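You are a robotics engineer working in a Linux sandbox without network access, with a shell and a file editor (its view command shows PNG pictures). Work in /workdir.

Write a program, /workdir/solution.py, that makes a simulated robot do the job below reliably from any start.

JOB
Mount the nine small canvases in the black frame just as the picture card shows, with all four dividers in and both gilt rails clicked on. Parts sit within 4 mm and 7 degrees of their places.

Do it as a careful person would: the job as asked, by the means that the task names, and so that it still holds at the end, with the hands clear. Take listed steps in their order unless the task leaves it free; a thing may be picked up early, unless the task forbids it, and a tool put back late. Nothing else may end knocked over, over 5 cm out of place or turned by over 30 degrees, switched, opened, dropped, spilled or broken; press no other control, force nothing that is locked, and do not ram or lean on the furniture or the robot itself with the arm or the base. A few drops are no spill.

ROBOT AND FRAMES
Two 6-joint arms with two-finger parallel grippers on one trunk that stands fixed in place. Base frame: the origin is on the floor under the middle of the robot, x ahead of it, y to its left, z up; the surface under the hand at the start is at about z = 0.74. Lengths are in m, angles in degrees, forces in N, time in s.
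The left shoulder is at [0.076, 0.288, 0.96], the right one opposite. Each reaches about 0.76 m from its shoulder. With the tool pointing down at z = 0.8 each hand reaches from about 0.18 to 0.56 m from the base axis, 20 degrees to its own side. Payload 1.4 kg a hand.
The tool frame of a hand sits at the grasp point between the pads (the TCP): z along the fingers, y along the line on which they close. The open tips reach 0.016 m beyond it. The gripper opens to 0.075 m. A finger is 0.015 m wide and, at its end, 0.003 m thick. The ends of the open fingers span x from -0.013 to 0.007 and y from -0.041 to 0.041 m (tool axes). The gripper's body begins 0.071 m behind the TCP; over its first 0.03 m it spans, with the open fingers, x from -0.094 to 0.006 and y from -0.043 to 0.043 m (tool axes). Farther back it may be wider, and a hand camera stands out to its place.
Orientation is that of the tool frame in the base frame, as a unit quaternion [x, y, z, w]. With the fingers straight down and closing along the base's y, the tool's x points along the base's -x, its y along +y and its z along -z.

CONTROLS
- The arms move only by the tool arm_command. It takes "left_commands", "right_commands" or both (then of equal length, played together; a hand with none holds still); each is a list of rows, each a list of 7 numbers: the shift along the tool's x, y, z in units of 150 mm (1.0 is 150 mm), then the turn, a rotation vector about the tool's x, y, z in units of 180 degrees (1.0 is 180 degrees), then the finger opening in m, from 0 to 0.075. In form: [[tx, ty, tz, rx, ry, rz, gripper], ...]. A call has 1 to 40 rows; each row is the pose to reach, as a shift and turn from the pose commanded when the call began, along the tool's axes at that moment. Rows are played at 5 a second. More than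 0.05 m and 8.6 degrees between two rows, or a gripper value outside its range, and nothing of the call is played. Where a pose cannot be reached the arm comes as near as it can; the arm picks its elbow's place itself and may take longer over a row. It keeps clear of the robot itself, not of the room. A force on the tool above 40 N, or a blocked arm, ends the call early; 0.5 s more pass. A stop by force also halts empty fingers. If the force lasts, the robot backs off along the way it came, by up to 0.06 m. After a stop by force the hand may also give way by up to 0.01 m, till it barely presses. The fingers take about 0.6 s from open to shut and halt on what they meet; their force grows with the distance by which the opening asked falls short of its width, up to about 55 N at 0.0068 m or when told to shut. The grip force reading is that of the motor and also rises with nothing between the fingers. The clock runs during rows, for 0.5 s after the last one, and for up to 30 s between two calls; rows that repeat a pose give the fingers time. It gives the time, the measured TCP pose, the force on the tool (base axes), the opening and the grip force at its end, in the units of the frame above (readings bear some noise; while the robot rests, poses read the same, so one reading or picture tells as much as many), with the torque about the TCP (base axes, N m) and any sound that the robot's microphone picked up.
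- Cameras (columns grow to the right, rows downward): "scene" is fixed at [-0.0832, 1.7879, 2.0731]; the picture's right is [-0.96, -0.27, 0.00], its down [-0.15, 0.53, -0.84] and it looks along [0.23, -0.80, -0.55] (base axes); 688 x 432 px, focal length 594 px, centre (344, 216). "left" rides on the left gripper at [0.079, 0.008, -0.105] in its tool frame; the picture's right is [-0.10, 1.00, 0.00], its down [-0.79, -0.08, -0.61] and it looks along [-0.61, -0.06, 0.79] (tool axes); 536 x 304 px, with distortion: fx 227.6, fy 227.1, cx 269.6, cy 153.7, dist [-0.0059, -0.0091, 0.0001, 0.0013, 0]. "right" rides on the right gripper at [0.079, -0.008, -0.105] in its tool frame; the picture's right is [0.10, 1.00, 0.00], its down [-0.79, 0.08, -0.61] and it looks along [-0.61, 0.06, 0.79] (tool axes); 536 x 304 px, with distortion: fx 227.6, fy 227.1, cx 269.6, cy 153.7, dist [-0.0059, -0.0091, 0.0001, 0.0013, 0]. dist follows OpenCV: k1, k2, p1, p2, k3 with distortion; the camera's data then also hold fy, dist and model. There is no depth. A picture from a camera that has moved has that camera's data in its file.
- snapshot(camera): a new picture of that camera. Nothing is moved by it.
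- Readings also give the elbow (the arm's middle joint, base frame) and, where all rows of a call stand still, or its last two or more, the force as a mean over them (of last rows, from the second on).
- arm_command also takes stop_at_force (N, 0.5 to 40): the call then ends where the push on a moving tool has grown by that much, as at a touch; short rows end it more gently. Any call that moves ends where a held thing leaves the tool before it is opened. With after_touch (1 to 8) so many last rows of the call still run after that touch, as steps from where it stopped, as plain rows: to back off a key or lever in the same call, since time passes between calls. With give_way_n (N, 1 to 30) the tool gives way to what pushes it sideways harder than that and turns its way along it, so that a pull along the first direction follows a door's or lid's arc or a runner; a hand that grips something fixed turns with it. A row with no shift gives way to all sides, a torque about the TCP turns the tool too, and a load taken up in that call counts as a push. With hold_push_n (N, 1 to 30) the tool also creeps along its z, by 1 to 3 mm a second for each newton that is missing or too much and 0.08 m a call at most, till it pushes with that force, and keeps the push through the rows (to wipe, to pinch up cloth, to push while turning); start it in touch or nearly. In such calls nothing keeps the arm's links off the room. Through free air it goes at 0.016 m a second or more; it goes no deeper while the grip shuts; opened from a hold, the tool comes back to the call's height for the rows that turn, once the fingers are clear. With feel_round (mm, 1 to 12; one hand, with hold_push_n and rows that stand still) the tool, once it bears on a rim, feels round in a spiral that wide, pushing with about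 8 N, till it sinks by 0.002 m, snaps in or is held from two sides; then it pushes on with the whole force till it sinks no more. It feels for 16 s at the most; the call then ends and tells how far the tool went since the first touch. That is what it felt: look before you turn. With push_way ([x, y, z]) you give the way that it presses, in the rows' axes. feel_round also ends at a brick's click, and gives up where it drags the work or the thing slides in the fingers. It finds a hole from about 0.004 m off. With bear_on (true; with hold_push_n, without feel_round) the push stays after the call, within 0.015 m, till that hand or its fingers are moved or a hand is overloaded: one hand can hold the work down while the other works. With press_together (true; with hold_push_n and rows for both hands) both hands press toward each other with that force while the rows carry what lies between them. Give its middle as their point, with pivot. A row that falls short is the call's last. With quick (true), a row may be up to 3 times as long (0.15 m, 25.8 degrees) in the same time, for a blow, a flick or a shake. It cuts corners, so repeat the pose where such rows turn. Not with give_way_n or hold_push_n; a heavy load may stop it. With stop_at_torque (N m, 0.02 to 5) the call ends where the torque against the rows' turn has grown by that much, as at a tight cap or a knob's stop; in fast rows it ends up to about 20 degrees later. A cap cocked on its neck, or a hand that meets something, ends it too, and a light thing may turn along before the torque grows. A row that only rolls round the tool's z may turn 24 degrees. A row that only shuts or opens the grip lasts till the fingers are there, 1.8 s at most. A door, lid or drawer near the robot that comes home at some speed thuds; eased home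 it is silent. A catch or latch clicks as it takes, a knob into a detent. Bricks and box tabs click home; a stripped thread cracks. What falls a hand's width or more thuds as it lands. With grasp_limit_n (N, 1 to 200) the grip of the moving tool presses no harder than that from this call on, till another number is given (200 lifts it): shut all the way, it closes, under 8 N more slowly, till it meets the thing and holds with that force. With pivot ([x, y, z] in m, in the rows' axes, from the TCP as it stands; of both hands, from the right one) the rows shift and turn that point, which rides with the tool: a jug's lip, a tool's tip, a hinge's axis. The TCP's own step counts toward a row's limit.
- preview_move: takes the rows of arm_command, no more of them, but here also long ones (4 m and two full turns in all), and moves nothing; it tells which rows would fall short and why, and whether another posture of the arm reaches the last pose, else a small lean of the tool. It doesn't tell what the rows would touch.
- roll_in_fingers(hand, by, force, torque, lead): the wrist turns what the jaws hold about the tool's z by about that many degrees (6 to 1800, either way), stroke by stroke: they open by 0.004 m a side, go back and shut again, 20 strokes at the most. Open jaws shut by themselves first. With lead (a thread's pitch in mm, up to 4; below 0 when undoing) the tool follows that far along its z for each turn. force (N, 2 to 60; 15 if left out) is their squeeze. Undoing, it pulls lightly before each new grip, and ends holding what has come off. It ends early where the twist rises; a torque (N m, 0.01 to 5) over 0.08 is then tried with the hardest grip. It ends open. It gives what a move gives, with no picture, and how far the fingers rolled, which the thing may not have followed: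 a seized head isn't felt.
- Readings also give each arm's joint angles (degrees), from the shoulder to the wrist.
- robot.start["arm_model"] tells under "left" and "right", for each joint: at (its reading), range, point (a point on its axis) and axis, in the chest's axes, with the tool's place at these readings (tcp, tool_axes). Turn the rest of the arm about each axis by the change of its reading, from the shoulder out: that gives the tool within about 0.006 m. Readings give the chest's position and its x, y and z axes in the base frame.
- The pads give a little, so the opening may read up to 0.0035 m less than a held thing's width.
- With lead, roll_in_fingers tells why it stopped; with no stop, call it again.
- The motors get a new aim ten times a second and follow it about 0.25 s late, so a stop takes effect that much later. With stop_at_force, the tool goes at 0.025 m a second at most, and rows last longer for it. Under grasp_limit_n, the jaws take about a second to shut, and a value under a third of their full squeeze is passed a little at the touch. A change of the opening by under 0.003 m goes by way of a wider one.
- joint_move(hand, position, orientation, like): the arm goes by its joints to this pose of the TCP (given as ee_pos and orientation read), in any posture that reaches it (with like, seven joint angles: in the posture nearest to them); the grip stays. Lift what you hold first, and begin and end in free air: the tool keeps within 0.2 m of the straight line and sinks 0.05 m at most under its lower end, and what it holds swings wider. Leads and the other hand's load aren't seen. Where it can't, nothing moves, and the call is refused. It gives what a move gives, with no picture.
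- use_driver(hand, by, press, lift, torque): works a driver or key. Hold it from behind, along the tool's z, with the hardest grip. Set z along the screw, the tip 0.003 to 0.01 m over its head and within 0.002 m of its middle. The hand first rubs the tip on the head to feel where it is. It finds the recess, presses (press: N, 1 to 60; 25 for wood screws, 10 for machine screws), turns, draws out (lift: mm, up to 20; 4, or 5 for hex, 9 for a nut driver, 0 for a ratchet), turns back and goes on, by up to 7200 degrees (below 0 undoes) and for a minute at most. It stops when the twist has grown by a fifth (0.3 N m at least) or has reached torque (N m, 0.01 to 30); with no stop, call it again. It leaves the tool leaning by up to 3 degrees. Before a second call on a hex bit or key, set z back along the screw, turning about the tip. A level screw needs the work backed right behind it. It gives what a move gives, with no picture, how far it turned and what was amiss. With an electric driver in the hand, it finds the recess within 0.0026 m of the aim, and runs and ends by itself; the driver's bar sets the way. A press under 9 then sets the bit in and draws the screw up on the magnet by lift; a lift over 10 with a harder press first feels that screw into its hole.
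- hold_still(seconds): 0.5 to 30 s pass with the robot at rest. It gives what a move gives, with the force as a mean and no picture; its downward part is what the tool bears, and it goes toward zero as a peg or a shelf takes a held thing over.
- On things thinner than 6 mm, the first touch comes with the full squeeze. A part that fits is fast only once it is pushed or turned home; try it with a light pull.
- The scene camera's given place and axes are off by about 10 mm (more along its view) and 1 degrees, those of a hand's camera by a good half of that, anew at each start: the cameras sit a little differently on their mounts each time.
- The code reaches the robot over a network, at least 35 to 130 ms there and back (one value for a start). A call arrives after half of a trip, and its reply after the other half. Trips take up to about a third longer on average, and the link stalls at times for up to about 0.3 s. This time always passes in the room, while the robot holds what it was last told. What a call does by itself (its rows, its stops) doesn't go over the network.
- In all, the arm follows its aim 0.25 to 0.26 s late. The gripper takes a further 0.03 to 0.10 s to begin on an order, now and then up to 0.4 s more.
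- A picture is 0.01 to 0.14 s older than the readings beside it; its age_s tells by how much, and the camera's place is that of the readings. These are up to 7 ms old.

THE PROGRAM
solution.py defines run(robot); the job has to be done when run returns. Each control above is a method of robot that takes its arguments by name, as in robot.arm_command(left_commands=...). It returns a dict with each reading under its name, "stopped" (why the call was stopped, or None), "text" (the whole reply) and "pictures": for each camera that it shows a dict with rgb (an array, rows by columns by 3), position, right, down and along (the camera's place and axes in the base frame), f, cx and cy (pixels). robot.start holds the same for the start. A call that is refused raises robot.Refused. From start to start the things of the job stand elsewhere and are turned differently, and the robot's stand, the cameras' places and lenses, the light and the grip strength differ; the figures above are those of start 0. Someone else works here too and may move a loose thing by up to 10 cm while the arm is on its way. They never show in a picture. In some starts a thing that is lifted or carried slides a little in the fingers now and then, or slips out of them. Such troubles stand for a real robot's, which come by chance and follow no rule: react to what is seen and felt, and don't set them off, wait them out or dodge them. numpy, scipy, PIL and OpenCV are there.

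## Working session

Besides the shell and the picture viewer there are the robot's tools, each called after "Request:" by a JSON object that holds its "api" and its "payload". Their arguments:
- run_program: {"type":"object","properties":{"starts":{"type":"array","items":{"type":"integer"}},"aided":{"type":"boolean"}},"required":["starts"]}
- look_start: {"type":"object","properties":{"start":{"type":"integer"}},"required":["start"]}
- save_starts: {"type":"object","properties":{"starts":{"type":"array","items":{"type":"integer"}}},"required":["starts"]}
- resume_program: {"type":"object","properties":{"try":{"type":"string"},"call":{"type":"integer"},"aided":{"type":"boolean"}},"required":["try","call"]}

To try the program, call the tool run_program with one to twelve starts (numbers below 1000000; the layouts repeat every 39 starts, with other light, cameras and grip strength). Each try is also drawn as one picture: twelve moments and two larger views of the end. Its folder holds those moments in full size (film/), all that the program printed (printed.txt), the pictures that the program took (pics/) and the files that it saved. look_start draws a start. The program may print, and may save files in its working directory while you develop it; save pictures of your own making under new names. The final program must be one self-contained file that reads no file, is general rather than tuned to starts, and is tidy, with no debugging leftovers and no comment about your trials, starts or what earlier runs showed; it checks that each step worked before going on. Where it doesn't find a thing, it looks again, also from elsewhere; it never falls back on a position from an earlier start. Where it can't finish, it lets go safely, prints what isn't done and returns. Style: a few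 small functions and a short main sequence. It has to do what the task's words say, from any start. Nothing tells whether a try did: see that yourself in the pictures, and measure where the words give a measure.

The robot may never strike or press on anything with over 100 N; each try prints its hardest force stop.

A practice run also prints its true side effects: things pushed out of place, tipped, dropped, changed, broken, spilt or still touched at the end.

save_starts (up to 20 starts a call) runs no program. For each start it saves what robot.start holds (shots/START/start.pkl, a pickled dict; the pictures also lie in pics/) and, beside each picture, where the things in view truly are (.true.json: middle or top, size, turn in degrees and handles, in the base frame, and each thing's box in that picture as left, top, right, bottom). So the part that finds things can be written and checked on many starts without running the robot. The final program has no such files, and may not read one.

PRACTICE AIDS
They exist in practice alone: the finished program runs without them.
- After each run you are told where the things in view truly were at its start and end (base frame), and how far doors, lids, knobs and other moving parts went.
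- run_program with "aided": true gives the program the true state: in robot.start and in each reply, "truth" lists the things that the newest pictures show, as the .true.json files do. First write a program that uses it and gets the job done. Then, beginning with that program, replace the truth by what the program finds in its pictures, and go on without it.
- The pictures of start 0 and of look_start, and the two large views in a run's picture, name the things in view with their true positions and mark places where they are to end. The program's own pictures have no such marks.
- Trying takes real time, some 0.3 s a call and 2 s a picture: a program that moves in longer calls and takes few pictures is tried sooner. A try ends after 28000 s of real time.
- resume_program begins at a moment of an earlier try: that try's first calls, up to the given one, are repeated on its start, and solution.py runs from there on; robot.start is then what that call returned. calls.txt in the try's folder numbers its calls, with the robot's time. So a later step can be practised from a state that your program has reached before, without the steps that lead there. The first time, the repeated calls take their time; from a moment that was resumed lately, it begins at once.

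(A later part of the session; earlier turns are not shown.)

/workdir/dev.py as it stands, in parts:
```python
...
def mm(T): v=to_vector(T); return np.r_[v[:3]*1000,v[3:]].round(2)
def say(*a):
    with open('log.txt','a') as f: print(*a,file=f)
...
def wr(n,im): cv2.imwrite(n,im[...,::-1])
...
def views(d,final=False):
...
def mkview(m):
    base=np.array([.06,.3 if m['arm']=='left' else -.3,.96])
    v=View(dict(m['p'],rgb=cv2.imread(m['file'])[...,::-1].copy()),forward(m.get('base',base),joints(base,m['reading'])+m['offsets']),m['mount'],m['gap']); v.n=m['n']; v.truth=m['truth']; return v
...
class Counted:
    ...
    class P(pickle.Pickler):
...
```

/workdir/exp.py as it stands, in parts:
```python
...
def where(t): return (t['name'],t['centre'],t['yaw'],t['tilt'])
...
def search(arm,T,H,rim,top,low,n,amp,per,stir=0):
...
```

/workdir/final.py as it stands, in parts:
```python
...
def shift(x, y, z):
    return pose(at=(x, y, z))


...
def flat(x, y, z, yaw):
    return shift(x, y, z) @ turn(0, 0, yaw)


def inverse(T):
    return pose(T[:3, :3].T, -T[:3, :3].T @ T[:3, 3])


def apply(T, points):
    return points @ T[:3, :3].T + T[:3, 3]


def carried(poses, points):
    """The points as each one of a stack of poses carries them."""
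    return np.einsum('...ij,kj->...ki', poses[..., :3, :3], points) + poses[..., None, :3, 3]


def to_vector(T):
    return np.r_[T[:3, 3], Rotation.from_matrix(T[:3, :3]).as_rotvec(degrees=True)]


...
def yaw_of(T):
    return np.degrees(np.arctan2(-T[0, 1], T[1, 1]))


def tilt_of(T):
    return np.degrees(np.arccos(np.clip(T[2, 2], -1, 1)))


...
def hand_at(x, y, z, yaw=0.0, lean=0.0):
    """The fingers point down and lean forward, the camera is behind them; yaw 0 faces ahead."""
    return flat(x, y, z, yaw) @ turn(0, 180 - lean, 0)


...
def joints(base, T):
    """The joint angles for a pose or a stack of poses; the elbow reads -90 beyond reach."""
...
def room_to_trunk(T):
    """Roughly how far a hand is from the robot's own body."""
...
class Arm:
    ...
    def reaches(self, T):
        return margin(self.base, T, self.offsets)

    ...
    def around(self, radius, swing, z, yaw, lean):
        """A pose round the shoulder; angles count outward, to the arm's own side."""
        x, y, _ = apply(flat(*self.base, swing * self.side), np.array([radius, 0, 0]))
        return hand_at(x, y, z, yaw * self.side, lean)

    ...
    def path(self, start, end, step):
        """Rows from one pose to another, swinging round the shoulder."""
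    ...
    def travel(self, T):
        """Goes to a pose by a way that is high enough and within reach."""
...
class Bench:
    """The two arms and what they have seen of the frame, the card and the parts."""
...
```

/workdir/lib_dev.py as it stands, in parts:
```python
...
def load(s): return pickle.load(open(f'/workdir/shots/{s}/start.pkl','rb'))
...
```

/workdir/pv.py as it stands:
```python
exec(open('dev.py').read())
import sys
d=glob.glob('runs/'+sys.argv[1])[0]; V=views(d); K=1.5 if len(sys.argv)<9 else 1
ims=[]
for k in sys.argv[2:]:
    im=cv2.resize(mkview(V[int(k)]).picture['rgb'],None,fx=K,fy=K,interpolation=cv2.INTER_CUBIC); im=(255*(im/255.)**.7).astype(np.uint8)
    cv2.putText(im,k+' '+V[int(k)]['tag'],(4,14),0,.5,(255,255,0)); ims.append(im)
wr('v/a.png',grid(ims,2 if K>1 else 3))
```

```bash
cd /workdir && grep -A150 "^938 PLAN" runs/026_start5/log.txt | grep -v "TEXT left left hand out\|settle\|held\|line up" | cut -c1-210 | head -90; cat > t37.py <<'E'
exec(open('/workdir/dev.py').read())
V=views('runs/026_start5')
for m in V[164:182]:
    base=np.array([.06,.3 if m['arm']=='left' else -.3,.96])
    v=mkview(m); q=joints(base,m['reading'])
    print(m['n'],m['arm'],m['tag'],'%.0f'%m['time'],mm(v.hand)[:3],'yaw %.0f lean %.0f'%(yaw_of(v.hand),180-tilt_of(v.hand)),q,'trunk %.3f'%room_to_trunk(v.hand))
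E
python3 t37.py
```

```text
938 PLAN gilt rail 1.9 left side -90 lean 16 [435. 439. 738. 100.] [ 359. -167.  756.   88.] True 
    loose 1.00 [ 3.95  0.07 -0.02  0.42  0.14  0.55] ends 0.79 T(4 -3 2 tilt 0/1) n 164
    at 0.92 [-1.91 -1.11  0.85 -0.09  1.23 -0.25] T(5 -5 1 tilt 0/1) n 165
    gap 17.0
    frame 0.88 [ 2.4   0.56  0.45  0.46 -0.24  0.01]
    frame 0.77 [ 0.29 -1.28  0.11 -0.02 -0.13 -0.16]
    frame 0.82 [-0.61  0.71  0.31  0.16 -0.15 -0.16]
    frame 0.82 [ 0.27 -0.37  0.15  0.06  0.06 -0.05]
    frame 0.77 [ 0.19 -1.6  -2.06 -0.02 -0.13 -0.08]
   stroke 0 [ 2.58 -2.43  9.09 -3.36  0.27  0.01] [] TRUE(-3 -4 z 6..8 yaw -1) n 171
    frame 0.79 [-1.12  0.26 -0.85 -0.27  0.1   0.17]
  TROUBLE the left arm is stopped: no room
    anchor left True [ 17.71 -11.69 -23.51   1.36   7.3   -0.88]
    anchored [ 1.1   0.35 -1.48  0.03  0.41 -0.08]
   set down [12.08 -0.   11.15 -0.47 -1.    0.26]
    opened []
  found gilt rail [345.07 129.97 747.2   -0.04  -0.06 114.  ] 0.94 askew
CHECKPOINT 505 gilt rail
1056 PLAN gilt rail 0.0 left side -90 lean 0 [345. 130. 747. 114.] [296. 380. 740.  28.] False askew
    loose 0.81 [ 1.29  3.31  0.94 -0.14 -0.   -0.19] ends 0.56 T(7 -4 8 tilt 0/0) n 175
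   TEXT left heard: thud | stopped in row 3 (left hand): the force on the tool passed its limit at 40 N (the readings are from after the stop); the commanded pose is now the measured one
  TROUBLE the left arm is stopped: stopped in row 3 (left hand): the force on the tool passed its limit at 40 N (the readings are from after the stop); the commanded pose is now the measured one
    opened []
    anchor left True [-1.78 -1.67  3.04  0.55 -1.02 -0.38]
    anchored [ 1.    1.81  1.13 -0.23 -0.19  0.3 ]
  found gilt rail [276.25 232.   742.4   -0.29   0.46  19.41] 0.73 
CHECKPOINT 519 gilt rail
1083 PLAN gilt rail 4.0 right side 90 lean 24 [276. 232. 742.  19.] [ 324. -420.  740.  -47.] False 
    loose 0.77 [ 4.54 -4.85  0.3   0.08 -0.02  0.92] ends 0.51 T(3 17 -3 tilt 0/0) n 177
    at 0.71 [ 0.38 -1.37  1.46  0.52  0.21  0.09] T(3 17 -3 tilt 0/1) n 178
    gap 17.0
   set down [-3.87 -2.68 -1.55 -0.42  0.14  0.21]
    opened []
CHECKPOINT 534 gilt rail
1130 PLAN gilt rail 0.3 right side 90 lean 8 [ 319. -419.  740.  -47.] [ 356. -169.  755.  -92.] True 
    loose 0.92 [-0.47 16.29 -1.31 -0.43 -0.04  0.56] ends 0.74 T(-2 4 1 tilt 0/0) n 180
CHECKPOINT 536 gilt rail
1132 PLAN gilt rail 0.3 right side 90 lean 8 [ 331. -407.  739.  -46.] [ 356. -169.  755.  -92.] True 
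    loose 0.95 [ 0.14  4.95 -2.3  -0.4  -0.05  0.04] ends 0.83 T(-3 -1 4 tilt 0/1) n 181
    at 0.93 [ 1.03 -0.22  0.43 -0.05  0.75 -0.13] T(-3 -1 4 tilt 0/1) n 182
    gap 17.0
    frame 0.08 [-4.58 -1.19  0.24  0.24 -0.38  0.56]
    frame 0.09 [-5.74 -2.77  0.15  1.02  0.54  3.03]
  frame again 0.76
   set down [-2.75  0.45 -0.97 -0.07 -0.12  0.39]
    opened []
CHECKPOINT 554 gilt rail
1166 PLAN gilt rail 0.0 right side 90 lean 0 [ 293. -141.  740.   25.] [428. -55. 758. -65.] True 
    loose 0.95 [-0.19  1.12 -2.64 -0.36 -0.01  0.32] ends 0.87 T(-0 -1 3 tilt 0/0) n 186
    at 0.92 [-0.32 -0.21  0.49  0.06 -0.1   0.14] T(-0 -2 3 tilt 0/0) n 187
    gap 17.0
    frame 0.79 [ 0.96  1.19 -1.64 -0.49  0.74 -0.02]
    frame 0.79 [-1.43 -0.49 -0.65 -0.28 -0.01  0.25]
    frame 0.78 [ 0.1  -0.35  0.36  0.21  0.08 -0.17]
    frame 0.76 [ 0.02  0.2  -0.73 -0.31  0.02  0.09]
   TEXT right heard: snap
    frame 0.80 [ 1.17 -0.62  0.36  0.26 -0.13 -0.33]
   stroke 0 [ 1.7   0.02  2.4   0.26 -0.37  0.38] ['snap'] TRUE(1 -0 z 0..0 yaw 0) n 193
    opened ['snap']
    frame 0.83 [-2.33  1.11  1.66  0.69 -0.32  0.  ]
    frame 0.46 [-1.3  -0.38 -1.42 -0.03 -0.34 -0.16]
    frame 0.75 [-8.96 -0.74 -1.05 -0.06 -0.12  0.1 ]
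   sits gilt rail [0.78 0.11] [1. 0. 0. 0.] apart 1.22 off [-0.8 -2.3 -3.7  0.1  1.6 -2.5] TRUE(1 -0 z 0..0 yaw 0) n 195
    frame 0.47 [ 4.35  3.78 -1.21 -0.05 -0.44 -0.51]
    frame 0.65 [ 9.2   2.63  0.53 -0.14  0.11 -0.34]
    frame 0.78 [-1.87 -0.88  2.65  0.17 -0.22  0.4 ]
   sits moon canvas [0.9 0.9] [ 0.94 -0.43 -0.52 -0.34] apart 2.31 off [ 1.4 -2.3  0.5  1.3 -2.6  0.5] TRUE(1 0 z 0..0 yaw 0) n 197
   sits cloud canvas [0.72 0.73] [ 0.64  0.38 -0.06  0.17] apart 2.31 off [-1.4 -0.8  0.5 -0.9 -1.   0.5] TRUE(-1 1 z 0..0 yaw -1) n 197
164 left pick gilt rail 943 [385.46 430.26 808.48] yaw 10 lean 16 [ 23.12  22.4  117.82  22.1   -2.33  -9.62] trunk 0.086
165 left pick gilt rail 951 [384.63 434.03 761.45] yaw 10 lean 16 [ 23.93  29.55 120.6   12.05  -2.8  -10.  ] trunk 0.085
166 left pick gilt rail 954 [382.17 432.92 802.98] yaw 10 lean 15 [ 23.95  23.15 118.2   21.47  -2.85  -9.94] trunk 0.083
167 left insert gilt rail 962 [ 311.02 -165.35  823.71] yaw -2 lean 16 [-62.47  62.16  43.92  63.2   15.13  62.79] trunk 0.036
168 left insert gilt rail 976 [ 310.78 -167.15  788.87] yaw -2 lean 17 [-62.79  63.23  49.85  55.52  15.71  62.6 ] trunk 0.023
169 left insert gilt rail 986 [ 308.74 -167.62  788.7 ] yaw -3 lean 17 [-63.04  63.27  49.82  55.61  15.76  62.28] trunk 0.021
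170 left insert gilt rail 1000 [ 309.56 -167.43  790.46] yaw -3 lean 18 [-63.13  62.06  51.84  54.    16.29  62.2 ] trunk 0.020
171 left insert gilt rail 1011 [ 309.73 -168.71  785.46] yaw -3 lean 20 [-63.    58.11  61.05  45.09  15.76  62.21] trunk 0.016
172 left insert gilt rail 1014 [ 310.72 -168.59  784.75] yaw -3 lean 19 [-63.03  60.55  56.25  49.32  16.17  62.22] trunk 0.018
173 left locate 1053 [280.3  249.43 815.71] yaw -60 lean 36 [  2.56  -9.81 156.81  12.34 -30.24 -54.79] trunk 0.015
174 left locate 1056 [247.68  81.21 940.29] yaw -20 lean 8 [-44.2   16.9   95.42  72.63  -2.14  27.07] trunk 0.036
175 left pick gilt rail 1058 [302.01 109.33 812.59] yaw 24 lean 0 [-31.21  21.73 118.53  37.14   0.79  57.8 ] trunk 0.039
176 left locate 1083 [308.   107.21 813.41] yaw 30 lean 36 [-49.51  15.05 129.89  25.44  36.48  79.99] trunk 0.013
177 right pick gilt rail 1100 [290.26 181.8  810.43] yaw 109 lean 23 [62.67 61.83 49.17 53.09 15.41 46.33] trunk 0.026
178 right pick gilt rail 1108 [298.77 180.06 764.38] yaw 110 lean 24 [61.78 65.   53.68 45.18 15.73 48.17] trunk 0.034
179 right pick gilt rail 1112 [297.83 177.56 802.11] yaw 110 lean 23 [61.76 62.61 49.49 52.61 15.71 48.28] trunk 0.033
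180 right pick gilt rail 1132 [ 282.04 -451.78  806.92] yaw 43 lean 8 [-28.95  12.2  132.39  33.25   5.88  74.42] trunk 0.031
181 right pick gilt rail 1133 [ 294.17 -440.85  805.98] yaw 44 lean 8 [-25.47  13.54 130.97  33.22   5.34  71.57] trunk 0.041
```

View /workdir/runs/026_start5/film.png

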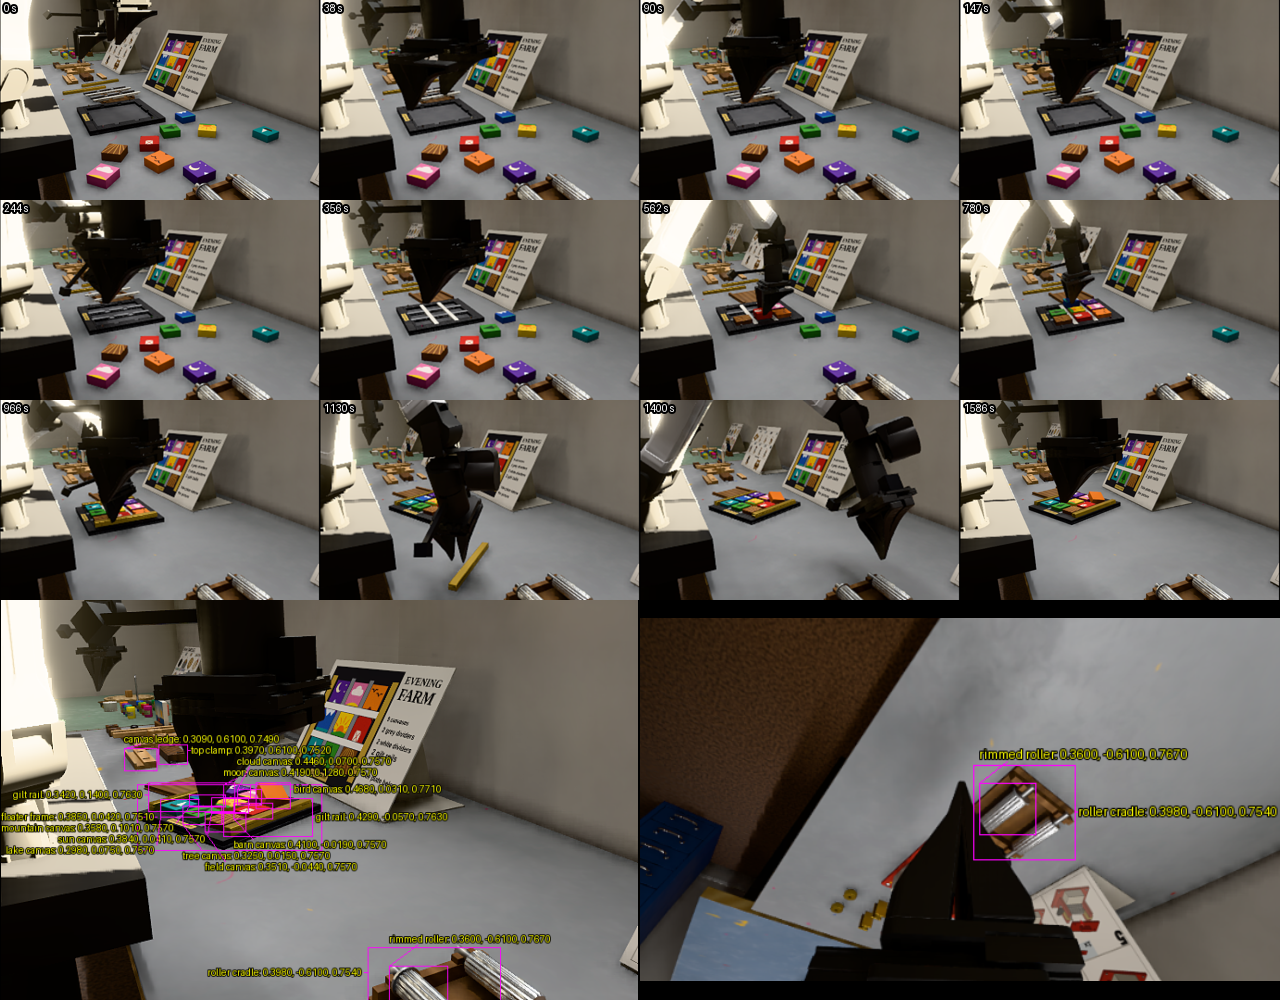

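```bash
cd /workdir && python3 pv.py 026_start5 172 173 174 175 176 177 179 184; grep "found.*divider\|seen.*divider" runs/026_start5/log.txt | head; cat > t37.py <<'E'
exec(open('/workdir/dev.py').read())
V=views('runs/026_start5')
for m in V[170:187]:
    print(m['n'],'%.0f'%m['time'],[(t['name'][:5],(np.array(t['centre'])*1000).round().tolist(),round(t['yaw']),round(t['tilt'])) for t in m['truth'] if t['name'][:4] in('floa','bird','gilt','divi')])
E
python3 t37.py
```

```text
  found white divider [420.15 116.42 751.66  -0.26   0.34  96.67] 1.15 
  found white divider [410.05 203.75 751.38   0.11   0.1   96.57] 1.14 
  found grey divider [415.06 160.26 750.99   0.52   0.17  96.67] 1.07 
  found grey divider [405.06 247.67 750.62   0.43   0.3   96.66] 1.05 
  seen short divider [415. 160. 751.  97.] err [  9.  -4.  -1. 180.]
  seen short divider [405. 248. 751.  97.] err [ 10.  -3.  -1. 180.]
  seen long divider [420. 116. 752.  97.] err [ 10.  -5.  -0. 180.]
  seen long divider [410. 204. 751.  97.] err [ 10.  -4.  -1. 180.]
170 1000 [('float', [364.0, -50.0, 751.0], -91, 0), ('bird ', [428.0, -117.0, 757.0], -91, 0), ('gilt ', [367.0, 58.0, 763.0], -91, 0), ('gilt ', [364.0, -158.0, 773.0], 88, 1)]
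171 1011 [('float', [364.0, -50.0, 751.0], -91, 0), ('bird ', [428.0, -117.0, 757.0], -91, 0), ('gilt ', [367.0, 58.0, 763.0], -91, 0), ('gilt ', [366.0, -160.0, 770.0], 88, 4)]
172 1014 [('float', [364.0, -50.0, 751.0], -91, 0), ('bird ', [428.0, -117.0, 757.0], -91, 0), ('gilt ', [367.0, 58.0, 763.0], -91, 0), ('gilt ', [366.0, -160.0, 770.0], 88, 2)]
173 1053 [('float', [387.0, 40.0, 751.0], -66, 0), ('bird ', [469.0, 30.0, 771.0], 88, 152), ('gilt ', [342.0, 138.0, 763.0], -66, 0), ('gilt ', [305.0, 225.0, 767.0], 2, 14)]
174 1056 [('float', [387.0, 40.0, 751.0], -66, 0), ('bird ', [469.0, 30.0, 771.0], 88, 152), ('gilt ', [342.0, 138.0, 763.0], -66, 0), ('gilt ', [305.0, 225.0, 767.0], 2, 14)]
175 1058 [('float', [387.0, 40.0, 751.0], -66, 0), ('bird ', [469.0, 30.0, 771.0], 88, 152), ('gilt ', [342.0, 138.0, 763.0], -66, 0), ('gilt ', [305.0, 225.0, 767.0], 2, 14)]
176 1083 [('float', [386.0, 42.0, 751.0], -66, 0), ('bird ', [468.0, 31.0, 771.0], 88, 153), ('gilt ', [342.0, 141.0, 763.0], -66, 0), ('gilt ', [279.0, 246.0, 747.0], 20, 0)]
177 1100 [('float', [386.0, 42.0, 751.0], -66, 0), ('bird ', [468.0, 31.0, 771.0], 88, 153), ('gilt ', [342.0, 141.0, 763.0], -66, 0), ('gilt ', [279.0, 246.0, 747.0], 20, 0)]
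178 1108 [('float', [386.0, 42.0, 751.0], -66, 0), ('bird ', [468.0, 31.0, 771.0], 88, 153), ('gilt ', [342.0, 141.0, 763.0], -66, 0), ('gilt ', [279.0, 246.0, 747.0], 20, 0)]
179 1112 [('float', [386.0, 42.0, 751.0], -66, 0), ('bird ', [468.0, 31.0, 771.0], 88, 153), ('gilt ', [342.0, 141.0, 763.0], -66, 0), ('gilt ', [277.0, 243.0, 784.0], 19, 1)]
180 1132 [('float', [386.0, 42.0, 751.0], -66, 0), ('bird ', [468.0, 31.0, 771.0], 88, 153), ('gilt ', [342.0, 141.0, 763.0], -66, 0), ('gilt ', [332.0, -403.0, 747.0], -47, 0)]
181 1133 [('float', [386.0, 42.0, 751.0], -66, 0), ('bird ', [468.0, 31.0, 771.0], 88, 153), ('gilt ', [342.0, 141.0, 763.0], -66, 0), ('gilt ', [332.0, -403.0, 747.0], -47, 0)]
182 1138 [('float', [386.0, 42.0, 751.0], -66, 0), ('bird ', [468.0, 31.0, 771.0], 88, 153), ('gilt ', [342.0, 141.0, 763.0], -66, 0), ('gilt ', [332.0, -403.0, 747.0], -47, 0)]
183 1141 [('float', [386.0, 42.0, 751.0], -66, 0), ('bird ', [468.0, 31.0, 771.0], 88, 153), ('gilt ', [342.0, 141.0, 763.0], -66, 0), ('gilt ', [329.0, -402.0, 789.0], -47, 1)]
184 1145 [('float', [386.0, 42.0, 751.0], -66, 0), ('bird ', [468.0, 31.0, 771.0], 88, 153), ('gilt ', [342.0, 141.0, 763.0], -66, 0), ('gilt ', [352.0, -169.0, 809.0], -92, 0)]
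185 1148 [('float', [386.0, 42.0, 751.0], -66, 0), ('bird ', [468.0, 31.0, 771.0], 88, 153), ('gilt ', [342.0, 141.0, 763.0], -66, 0), ('gilt ', [297.0, -87.0, 937.0], -61, 8)]
186 1167 [('float', [386.0, 42.0, 751.0], -66, 0), ('bird ', [468.0, 31.0, 771.0], 88, 153), ('gilt ', [342.0, 141.0, 763.0], -66, 0), ('gilt ', [293.0, -141.0, 747.0], 25, 0)]
```

View /workdir/v/a.png

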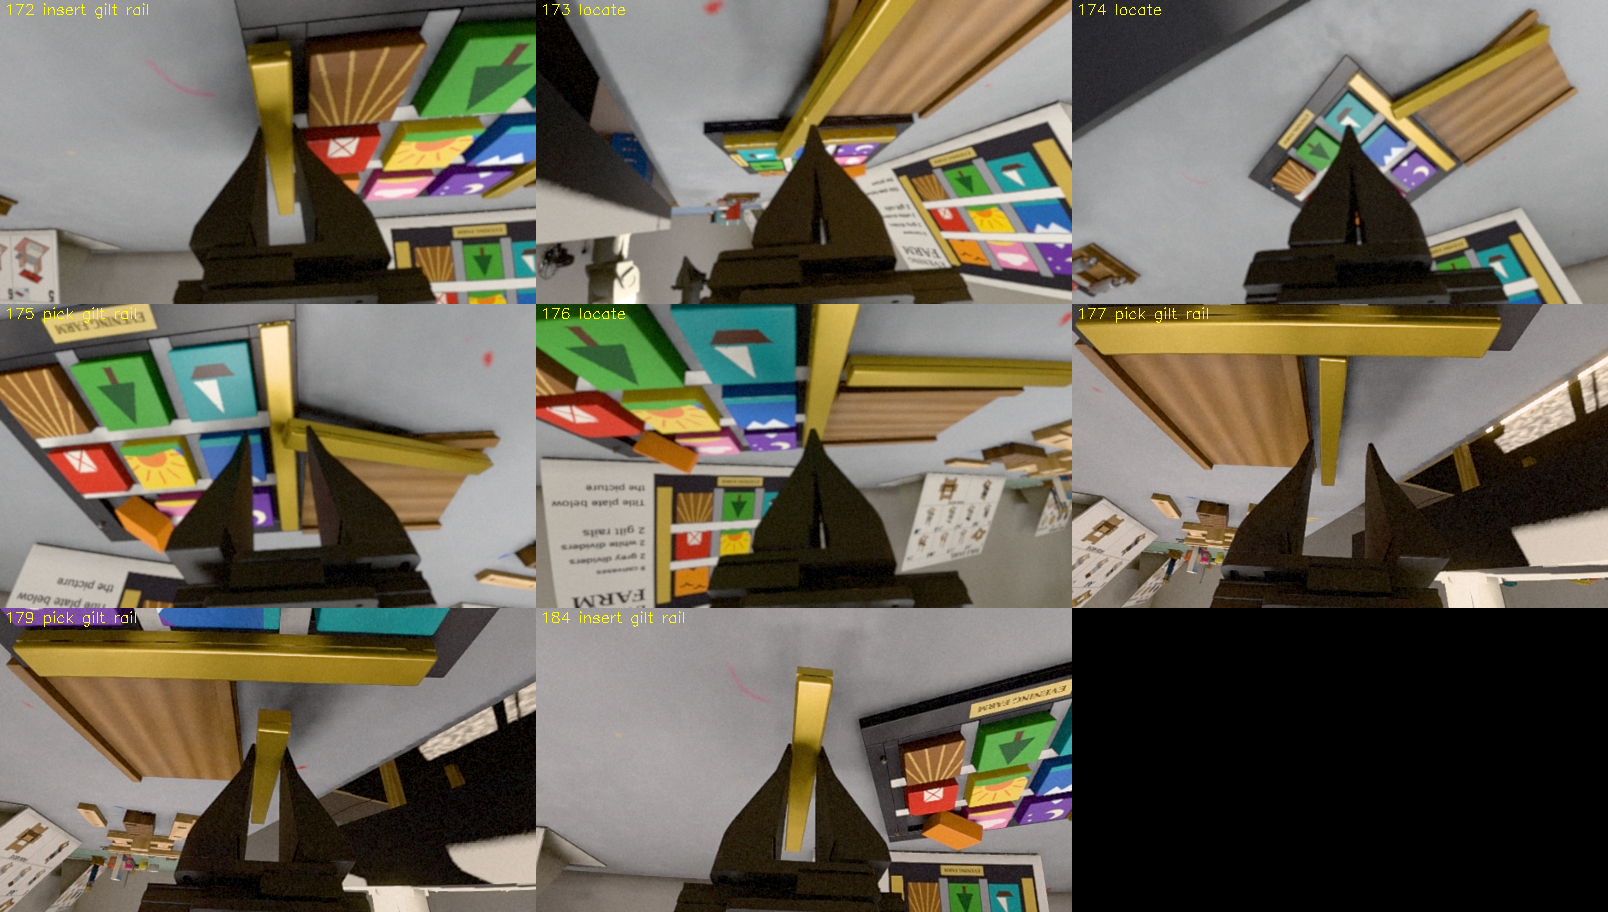

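```bash
cd /workdir && grep -l preview_move runs/*/solution.py *.py | head; for f in $(grep -l preview_move runs/*/solution.py | tail -1); do cat $f | cut -c1-220 | head -50; done; grep -h -B3 -A3 "TEXT right right hand out" runs/026_start*/log.txt | cut -c1-200 | head -40
```

```text
runs/016_start23/solution.py
lab.py
exec(open('/workdir/exp.py').read())
def run(robot):
    A=Arm(robot,'right',-1); B=Arm(robot,'left',1); B.move(hand_at(.2,.5,.96,55)); seen=set()
    for z,lean in ((.77,0),(.85,0),(.77,20)):
      for y in (-.3,-.15,0):
        line=''
        for yaw in (-90,-45,0,45,90,135):
            line+=' %d:'%yaw
            for x in (.16,.19,.22,.25,.28):
                T=hand_at(x,y,z,yaw,lean); m=A.reaches(T)
                if m<0: line+='-'; continue
                rows=[[*(to_vector(inverse(A.aim)@P)/np.repeat([.15,180],3)),.075] for P in (hand_at(.36,y,.86,yaw*.5,lean),hand_at(.33,y,z,yaw,lean),T)]
                t=robot.preview_move(right_commands=rows)['text']; k=t[:25]
                if k not in seen: seen.add(k); say(t[:400])
                line+='X' if 'short' in t.lower() and 'no row' not in t.lower() else 'o'
        say(z,lean,y,line)
calibrate left 8 0.91 [ 0.    0.53 -0.21 -0.34 -1.33  4.32] [ 444.79 -126.09  740.      0.      0.    -89.74]
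   TEXT right right hand out of reach, approached as far as the arm can: row 6 (row 6: the arm would meet the robot's body; short by 0.018 m and 3.0 degrees)
   TEXT right right hand out of reach, approached as far as the arm can: row 1 (row 1: the arm would meet the robot's body; short by 0.02 m and 3.0 degrees)
    anchor right True [0. 0. 0. 0. 0. 0.]
    anchored [-0.16  0.06 -0.03  0.    0.    0.  ]
calibrate right 8 0.66 [-0.    0.34 -0.35 -0.34  1.55  1.17] [ 441.76 -122.67  740.      0.      0.    -88.83]
--
calibrate left 8 1.08 [-0.    0.56  0.17  1.61 -0.95 -3.03] [365.51 -63.37 740.    -0.    -0.   -91.83]
   TEXT right right hand out of reach, approached as far as the arm can: row 6 (row 6: the arm would meet the robot's body; short by 0.004 m and 1.0 degrees)
   TEXT right right hand out of reach, approached as far as the arm can: row 1 (row 1: the arm would meet the robot's body; short by 0.005 m and 1.0 degrees)
    anchor right True [0. 0. 0. 0. 0. 0.]
    anchored [-0.1   0.07 -0.06  0.    0.    0.  ]
calibrate right 7 0.60 [ 0.    0.04 -0.28  0.03  1.84 -2.26] [368.26 -51.7  740.    -0.    -0.   -90.96]
```

```bash
cd /workdir && cat > solution.py <<'E'
exec(open('/workdir/dev.py').read())
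def run(robot):
    b=Bench(robot); A=b.right; b.left.travel(b.left.around(*PARKED)); A.travel(A.around(.36,-20,.9,-10,0))
    rng=np.random.default_rng(1); out=[]; seen=set(); t0=time.time()
    while len(out)<1500 and time.time()-t0<420:
        sw=rng.uniform(35,88) if rng.random()<.7 else rng.uniform(-70,40); r=rng.uniform(.18,.62); z=rng.choice([.765,.785,.82,rng.uniform(.8,1.)])
        x,y,_=apply(flat(*A.base,sw),np.array([r,0,0])); T=hand_at(x,y,z,sw+rng.uniform(-105,105),rng.uniform(-20,42))
        if A.reaches(T)<4 or room_to_trunk(T)<0 or (room_to_trunk(T)>.09 and rng.random()<.8): continue
        way=A.path(A.goal,T,.2); mid=way[len(way)//2]
        rows=[[*(to_vector(inverse(A.aim)@P)/np.repeat([.15,180],3)),.075] for P in (shift(.04,0,.02)@mid,T)]
        t=robot.preview_move(right_commands=rows)['text']; k=re.sub('[0-9.-]+','N',t)
        if k not in seen: seen.add(k); say(t[:600])
        out.append((T,t))
    pickle.dump(out,open('prev.pkl','wb')); say(len(out),time.time()-t0)
E
```

```text
(no output)
```

Request:
{"api": "run_program", "payload": {"starts": [5], "aided": true}}

```text
start 5: the program ran to its end; ended at 70 s after 1502 calls; force stops 0; side effects: none; picture: runs/027_start5/film.png
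truly, at the start (base frame, m): floater frame middle [0.368, -0.053, 0.751], turned -91.0 degrees; short divider middle [0.407, 0.258, 0.757], turned -83.0 degrees; long divider middle [0.413, 0.214, 0.757], turned -83.0 degrees; short divider middle [0.418, 0.17, 0.757], turned -83.0 degrees; long divider middle [0.424, 0.127, 0.757], turned -83.0 degrees; moon canvas middle [0.403, -0.494, 0.751], turned 6.0 degrees; cloud canvas middle [0.219, -0.409, 0.751], turned -52.0 degrees; bird canvas middle [0.348, -0.412, 0.751], turned 106.0 degrees; mountain canvas middle [0.55, -0.194, 0.751], turned 1.0 degrees; sun canvas middle [0.55, -0.318, 0.751], turned 140.0 degrees; barn canvas middle [0.367, -0.317, 0.751], turned -26.0 degrees; lake canvas middle [0.676, -0.416, 0.751], turned 97.0 degrees; tree canvas middle [0.452, -0.27, 0.751], turned 78.0 degrees; field canvas middle [0.271, -0.322, 0.751], turned -40.0 degrees; gilt rail middle [0.335, 0.343, 0.747], turned -85.0 degrees; gilt rail middle [0.436, 0.447, 0.747], turned 101.0 degrees
truly, at the end (base frame, m): floater frame middle [0.368, -0.053, 0.751], turned -91.0 degrees; short divider middle [0.407, 0.258, 0.757], turned -83.0 degrees; long divider middle [0.413, 0.214, 0.757], turned -83.0 degrees; short divider middle [0.418, 0.17, 0.757], turned -83.0 degrees; long divider middle [0.424, 0.127, 0.757], turned -83.0 degrees; moon canvas middle [0.403, -0.494, 0.751], turned 6.0 degrees; cloud canvas middle [0.219, -0.409, 0.751], turned -52.0 degrees; bird canvas middle [0.348, -0.412, 0.751], turned 106.0 degrees; mountain canvas middle [0.55, -0.194, 0.751], turned 1.0 degrees; sun canvas middle [0.55, -0.318, 0.751], turned 140.0 degrees; barn canvas middle [0.367, -0.317, 0.751], turned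 -26.0 degrees; lake canvas middle [0.676, -0.416, 0.751], turned 97.0 degrees; tree canvas middle [0.452, -0.27, 0.751], turned 78.0 degrees; field canvas middle [0.271, -0.322, 0.751], turned -40.0 degrees; gilt rail middle [0.335, 0.343, 0.747], turned -85.0 degrees; gilt rail middle [0.436, 0.447, 0.747], turned 101.0 degrees
```

```bash
cd /workdir && cut -c1-500 runs/027_start5/log.txt | head -30
```

```text
every row is in reach
right hand would fall short: row 2 (row 2: the arm would meet the robot's body; short by 0.004 m and 0.0 degrees; no clear posture reaches the last pose from here; it does with the tool turned by [-11.0, 10.0, -1.0] degrees about the base axes)
right hand would fall short: row 1 (row 1: joint 4 at its end (1 is at the shoulder); short by 0.022 m and 1.0 degrees; another posture of the arm reaches the last pose)
right hand would fall short: row 2 (row 2: the arm would meet the robot's body; short by 0.046 m and 14.0 degrees; another posture of the arm reaches the last pose)
right hand would fall short: row 1 (row 1: the arm can't take that pose from this posture; short by 0.036 m and 0.0 degrees; another posture of the arm reaches the last pose)
right hand would fall short: row 1, 2 (row 1: joint 4 at its end (1 is at the shoulder); short by 0.025 m and 11.0 degrees; another posture of the arm reaches the last pose)
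1500 184.43590664863586
```

```bash
cd /workdir && cat > t38.py <<'E'
exec(open('/workdir/dev.py').read())
D=pickle.load(open('runs/027_start5/prev.pkl','rb')); base=np.array([.06,-.3,.96])
T=np.array([d[0] for d in D]); q=joints(base,T); room=room_to_trunk(T)
bad=np.array(['row 2: the arm would meet' in d[1] for d in D]); ok=np.array([d[1].startswith('every') for d in D])
by=np.array([float(re.search(r'short by ([0-9.]+)',d[1])[1]) if b else 0 for d,b in zip(D,bad)])
print(bad.sum(),ok.sum())
im=np.full((700,1500,3),255,np.uint8)
for k in range(len(D)):
    if not(bad[k] or ok[k]): continue
    c=(255,0,0) if bad[k] else (0,150,0)
    cv2.circle(im,(int(q[k,0]*4+350),int(550-q[k,1]*5)),3 if bad[k] else 2,c,-1)
    if not(q[k,0]>50 and q[k,1]>40): cv2.circle(im,(int(800+room[k]*5000),int(550-q[k,1]*5)),3 if bad[k] else 2,c,-1)
for s in range(-80,91,10): cv2.putText(im,str(s),(s*4+340,690),0,.35,(0,0,0)); cv2.putText(im,str(s),(5,555-s*5),0,.35,(0,0,0))
for r in range(0,130,10): cv2.putText(im,str(r),(795+r*5,690),0,.35,(0,0,0))
wr('v/a.png',im)
for k in np.flatnonzero(bad&(room>.005)&~((q[:,0]>55)&(q[:,1]>50))): print(q[k].round(),mm(T[k])[:3].round(),'%.3f'%room[k],by[k])
E
python3 t38.py
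```

```text
41 1448
[ 60.  46.  89.  41.  -6. -59.] [251.  73. 765.] 0.007 0.004
[ 59.  45.  91.  45. -15. -93.] [275.  60. 765.] 0.008 0.006
[ 43.  25. 127.  22.  -9. -61.] [272. -88. 765.] 0.010 0.003
[-68.  11. 143.  26.   1. -62.] [ 179. -478.  785.] 0.013 0.046
[-60.  14. 146.   6.  -8. -28.] [ 181. -516.  765.] 0.015 0.014
[ 10.  10. 150.  11.  -3. -21.] [ 255. -258.  765.] 0.006 0.009
[ 62.  29. 113.  49. -15.  53.] [257. -91. 820.] 0.006 0.009
[ 65.  30. 106.  45.  -9.  83.] [272.  -5. 820.] 0.008 0.005
[ 38.  17. 144.  -6. -17. -34.] [ 309. -136.  765.] 0.005 0.006
[ 70.  41.  89.  30. -29. -52.] [271. 130. 820.] 0.008 0.012
```

View /workdir/v/a.png

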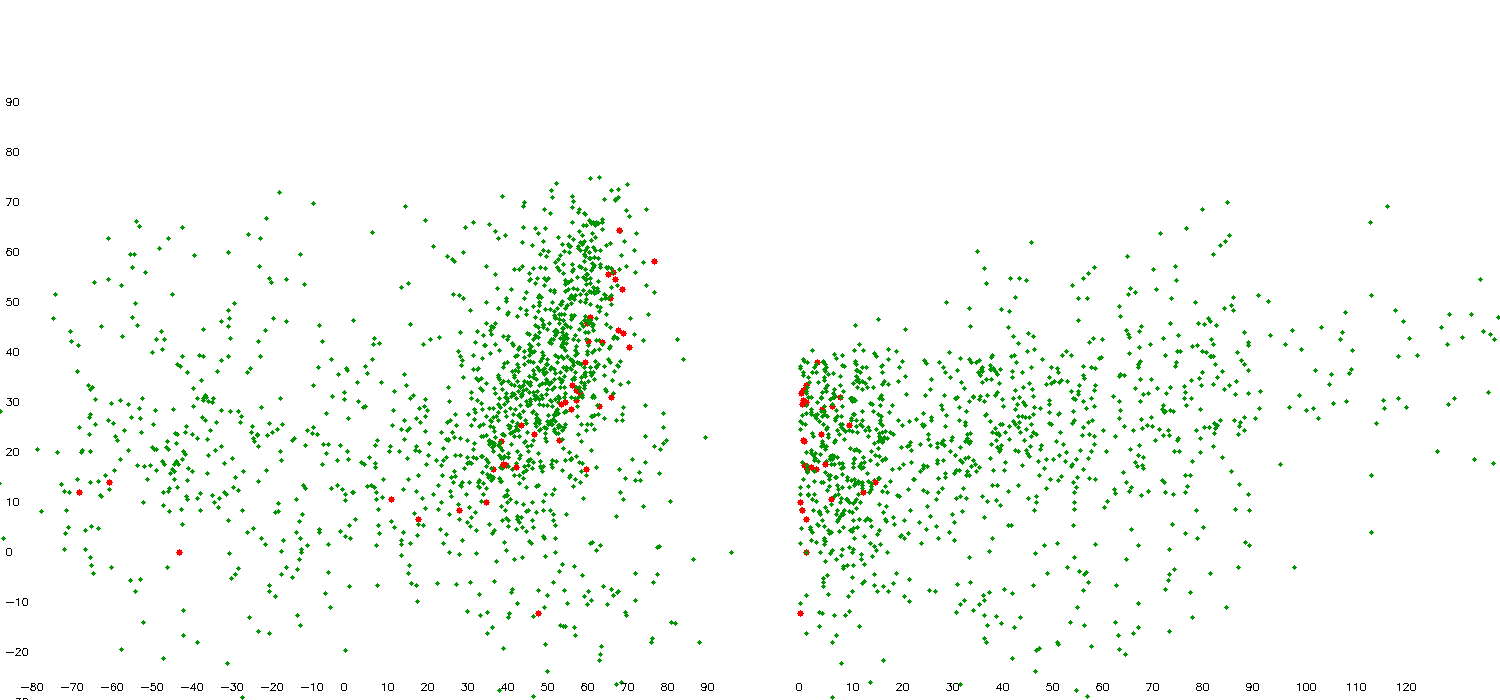

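```bash
cd /workdir && python3 - <<'E'
s=open('solution.py').read()
s=s.replace("room_to_trunk(T)<0 or (room_to_trunk(T)>.09 and rng.random()<.8)","not -.022<room_to_trunk(T)<.022").replace("default_rng(1)","default_rng(2)").replace("<1500","<3000").replace("sw=rng.uniform(35,88) if rng.random()<.7 else rng.uniform(-70,40)","sw=rng.uniform(-75,88)").replace("rng.uniform(.18,.62)","rng.uniform(.12,.62)")
open('solution.py','w').write(s)
E
```

```text
(no output)
```

Request:
{"api": "run_program", "payload": {"starts": [3], "aided": true}}

```text
start 3: the program ran to its end; ended at 166 s after 2971 calls; force stops 0; side effects: none; picture: runs/028_start3/film.png
truly, at the start (base frame, m): floater frame middle [0.538, -0.135, 0.751], turned -90.0 degrees; short divider middle [0.518, 0.161, 0.757], turned -96.0 degrees; long divider middle [0.513, 0.117, 0.757], turned -96.0 degrees; short divider middle [0.509, 0.073, 0.757], turned -96.0 degrees; long divider middle [0.505, 0.029, 0.757], turned -96.0 degrees; moon canvas middle [0.542, -0.386, 0.751], turned 94.0 degrees; cloud canvas middle [0.448, -0.37, 0.751], turned -33.0 degrees; bird canvas middle [0.395, -0.524, 0.751], turned 69.0 degrees; mountain canvas middle [0.718, -0.571, 0.751], turned -134.0 degrees; sun canvas middle [0.503, -0.494, 0.751], turned -105.0 degrees; barn canvas middle [0.56, -0.309, 0.751], turned 125.0 degrees; lake canvas middle [0.602, -0.47, 0.751], turned -1.0 degrees; tree canvas middle [0.752, -0.354, 0.751], turned -67.0 degrees; field canvas middle [0.795, -0.458, 0.751], turned -36.0 degrees; gilt rail middle [0.476, 0.223, 0.747], turned -96.0 degrees; gilt rail middle [0.509, 0.341, 0.747], turned -104.0 degrees
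truly, at the end (base frame, m): floater frame middle [0.538, -0.135, 0.751], turned -90.0 degrees; short divider middle [0.518, 0.161, 0.757], turned -96.0 degrees; long divider middle [0.513, 0.117, 0.757], turned -96.0 degrees; short divider middle [0.509, 0.073, 0.757], turned -96.0 degrees; long divider middle [0.505, 0.029, 0.757], turned -96.0 degrees; moon canvas middle [0.542, -0.386, 0.751], turned 94.0 degrees; cloud canvas middle [0.448, -0.37, 0.751], turned -33.0 degrees; bird canvas middle [0.395, -0.524, 0.751], turned 69.0 degrees; mountain canvas middle [0.718, -0.571, 0.751], turned -134.0 degrees; sun canvas middle [0.503, -0.494, 0.751], turned -105.0 degrees; barn canvas middle [0.56, -0.309, 0.751], turned 125.0 degrees; lake canvas middle [0.602, -0.47, 0.751], turned -1.0 degrees; tree canvas middle [0.752, -0.354, 0.751], turned -67.0 degrees; field canvas middle [0.795, -0.458, 0.751], turned -36.0 degrees; gilt rail middle [0.476, 0.223, 0.747], turned -96.0 degrees; gilt rail middle [0.509, 0.341, 0.747], turned -104.0 degrees
```

```bash
cd /workdir && cat > t38.py <<'E'
exec(open('/workdir/dev.py').read())
from scipy.optimize import minimize
D=pickle.load(open('runs/027_start5/prev.pkl','rb'))+pickle.load(open('runs/028_start3/prev.pkl','rb')); base=np.array([.06,-.3,.96])
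T=np.array([d[0] for d in D])
bad=np.array(['row 2: the arm would meet' in d[1] for d in D]); ok=np.array([d[1].startswith('every') for d in D])
T,bad=T[bad|ok],bad[bad|ok]; old=room_to_trunk(T); print(len(T),bad.sum())
def hist(r):
    for a in np.arange(-.02,.025,.005): m=(r>=a)&(r<a+.005); print('%.0f:%d/%d'%(a*1000,bad[m].sum(),m.sum()),end=' ')
    print('rest',bad[r>=.025].sum())
hist(old)
def model(p,T):
    box=p[:4]; P=p[4:].reshape(-1,4); pts=np.r_[P[:,:3],P[:,:3]*[1,-1,1]]; rad=np.r_[P[:,3],P[:,3]]
    x,y,z=np.moveaxis(carried(T,pts),-1,0)
    d=np.stack([x-box[0],np.abs(y)-box[1],np.abs(z-box[2])-box[3]])
    return (np.linalg.norm(np.maximum(d,0),axis=0)+np.minimum(d.max(0),0)-rad).min(-1)
def res(p,s):
    r=model(p,T); m=np.where(bad,r,-r)/s
    return np.r_[np.sqrt(np.log1p(np.logaddexp(0,m))+1e-9),(p-p0)*8]
best=None
for seed in range(4):
    rng=np.random.default_rng(seed)
    p0=np.r_[.15,.42,.865,.07, .095,.005,-.105,.02, -.07,.02,-.08,.03, -.044,.01,-.2,.035, -.044,.01,-.14,.035, 0,.03,0,.01]
    p=p0+rng.normal(0,.01,len(p0))*(seed>0)
    for s in (.008,.003,.0015): r=least_squares(res,p,args=(s,),max_nfev=60,x_scale=.01); p=r.x
    print(seed,'%.1f'%r.cost,((model(p,T)<0)!=bad).sum(),(p*1000).round()); hist(model(p,T))
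    if best is None or r.cost<best[0]: best=r.cost,p
p=best[1]; r=model(p,T); pickle.dump(p,open('trunkfit.pkl','wb'))
for k in np.flatnonzero(bad&(r>.006)): print(joints(base,T[k]).round(),mm(T[k])[:3].round(),'%.3f'%r[k])
E
python3 t38.py
```

```text
4454 1410
-20:280/305 -15:305/349 -10:328/399 -5:217/370 0:117/577 5:46/547 10:10/485 15:3/323 20:1/117 rest 0
0 158.6 165 [ 149.  421.  830.   42.   78.    7. -141.   25.  -70.   20.  -80.   30.   33.   41. -159.   12.  -48.    7.  -94.   78.   -5.   42.  -25.   30.]
-20:143/143 -15:144/147 -10:169/186 -5:108/148 0:55/198 5:11/168 10:6/208 15:6/196 20:4/191 rest 23
1 158.6 165 [ 145.  418.  831.   39.   84.    6. -141.   25.  -47.    8.  -92.   82.   55.   -6. -149.   38.  -44.   10. -140.   35.   -4.   43.  -26.   33.]
-20:150/151 -15:140/141 -10:175/191 -5:101/142 0:52/190 5:15/180 10:6/195 15:7/187 20:3/197 rest 23
2 128.1 116 [ 153.  428.  819.   36.   80.    0. -128.   28.  -69.  -25.  -75.   52.   55.   18. -155.   23.   -3.   50.  -53.   24.   -9.   34.   -4.   28.]
-20:152/152 -15:170/171 -10:171/174 -5:148/182 0:29/186 5:11/206 10:5/197 15:3/195 20:7/202 rest 23
3 159.3 168 [ 149.  421.  830.   41.   76.  -10. -141.   26.  -70.   20.  -80.   30.  -44.   10. -200.   35.  -48.    8.  -93.   78.   -6.   42.  -25.   30.]
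-20:143/143 -15:134/137 -10:175/194 -5:106/145 0:57/200 5:11/175 10:6/201 15:6/202 20:4/190 rest 23
[ 73.  68.  43.  68. -10. -81.] [197. 197. 785.] 0.007
[-50. -33. 138.  59.   4.  13.] [ 160. -418.  933.] 0.058
[ -4.  -7. 160.  14.  -1.  -5.] [ 221. -311.  785.] 0.008
[ 33. -20. 161.  12.  -4.  -7.] [ 230. -195.  820.] 0.014
[ 16. -28. 145.  57.  -2. -19.] [ 178. -257.  892.] 0.024
[  3. -50. 165.  30. -13. -18.] [ 231. -316.  863.] 0.032
[-60. -18. 150.  35.  -4. -19.] [ 146. -448.  847.] 0.007
[ -4. -14. 155.  34.  -0.  -0.] [ 195. -309.  820.] 0.017
[  9. -29. 145.  42.  -6. -14.] [ 247. -275.  897.] 0.081
[-58. -41. 143.  59.  -1.  -3.] [ 131. -413.  924.] 0.047
[ -4. -25. 148.  44.  -4. -17.] [ 219. -309.  872.] 0.037
[-48. -56. 145.  57. -10. -15.] [ 144. -419.  951.] 0.077
[ -4. -13. 154.  34.  -1. -12.] [ 199. -303.  820.] 0.012
[ 10. -42. 155.  36.   5.   8.] [ 237. -261.  891.] 0.062
[ 28. -47. 152.  44. -16. -24.] [ 222. -247.  909.] 0.068
[ -6.   0. 146.  40.  -1.   6.] [ 195. -321.  820.] 0.023
[-24.  -4. 158.  19.   2.  13.] [ 197. -366.  785.] 0.008
[-74. -30. 151.  35.  -0.  -1.] [ 109. -476.  873.] 0.024
[ 40. -39. 144.  55.   0.   1.] [ 172. -206.  919.] 0.043
[-34. -35. 140.  73. -15. -83.] [ 161. -370.  924.] 0.047
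[ 14. -10. 141.  48.  -0.  -1.] [ 217. -261.  864.] 0.038
[  4. -16. 156.  29.   3.  17.] [ 214. -292.  820.] 0.016
[101.   9. 103.  73.  -9.  63.] [ 74. -21. 955.] 0.074
[ 28. -23. 161.  24. -15. -38.] [ 216. -236.  820.] 0.014
[-56. -38. 140.  56.  -5. -12.] [ 145. -434.  938.] 0.065
[ 13.  -3. 147.  36.  -0. -13.] [ 211. -255.  820.] 0.039
[-41. -65. 160.  51.  19.  26.] [ 181. -357.  888.] 0.021
[ 49. -30. 144.  52.  -0.  -1.] [ 160. -184.  903.] 0.025
[ 38. -49. 147.  61.  10.  24.] [ 149. -216.  919.] 0.043
[-75.   5. 149.  12.   1.   5.] [ 117. -510.  785.] 0.007
[ 85.  15.  92.  66. -21. -72.] [112.  52. 956.] 0.080
[  6. -17. 144.  44.   1.   6.] [ 230. -283.  870.] 0.053
[ 35. -50. 149.  47.  12.  18.] [ 184. -184.  929.] 0.055
[ -5. -27. 163.  23.   5.  14.] [ 219. -308.  820.] 0.020
[-31.  -1. 157.   6. -12. -31.] [ 236. -418.  785.] 0.006
[-40. -23. 148.  37.  -2.  -8.] [ 199. -417.  867.] 0.008
[ 15. -39. 154.  38.  -6. -11.] [ 231. -264.  884.] 0.062
[ 77. -44. 140.  60.  -1.  -3.] [  94. -158.  950.] 0.074
[ -7. -10. 139.  50.   0.   4.] [ 223. -323.  873.] 0.052
[ 62. -44. 155.  37. -18. -27.] [ 174. -157.  896.] 0.022
[ 18. -20. 159.  28.  -3. -11.] [ 201. -254.  820.] 0.014
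[ 25.   4. 150.  17. -25. -71.] [ 273. -236.  785.] 0.007
[-18. -57. 158.  54. -17. -32.] [ 164. -362.  884.] 0.009
[  3. -26. 163.  24.   5.  14.] [ 218. -289.  820.] 0.014
[ 31. -38. 148.  52.   6.  17.] [ 180. -225.  898.] 0.022
[-30. -33. 141.  68. -12. -71.] [ 175. -360.  917.] 0.039
[-19. -23. 163.  15.   3.   6.] [ 236. -358.  820.] 0.017
```

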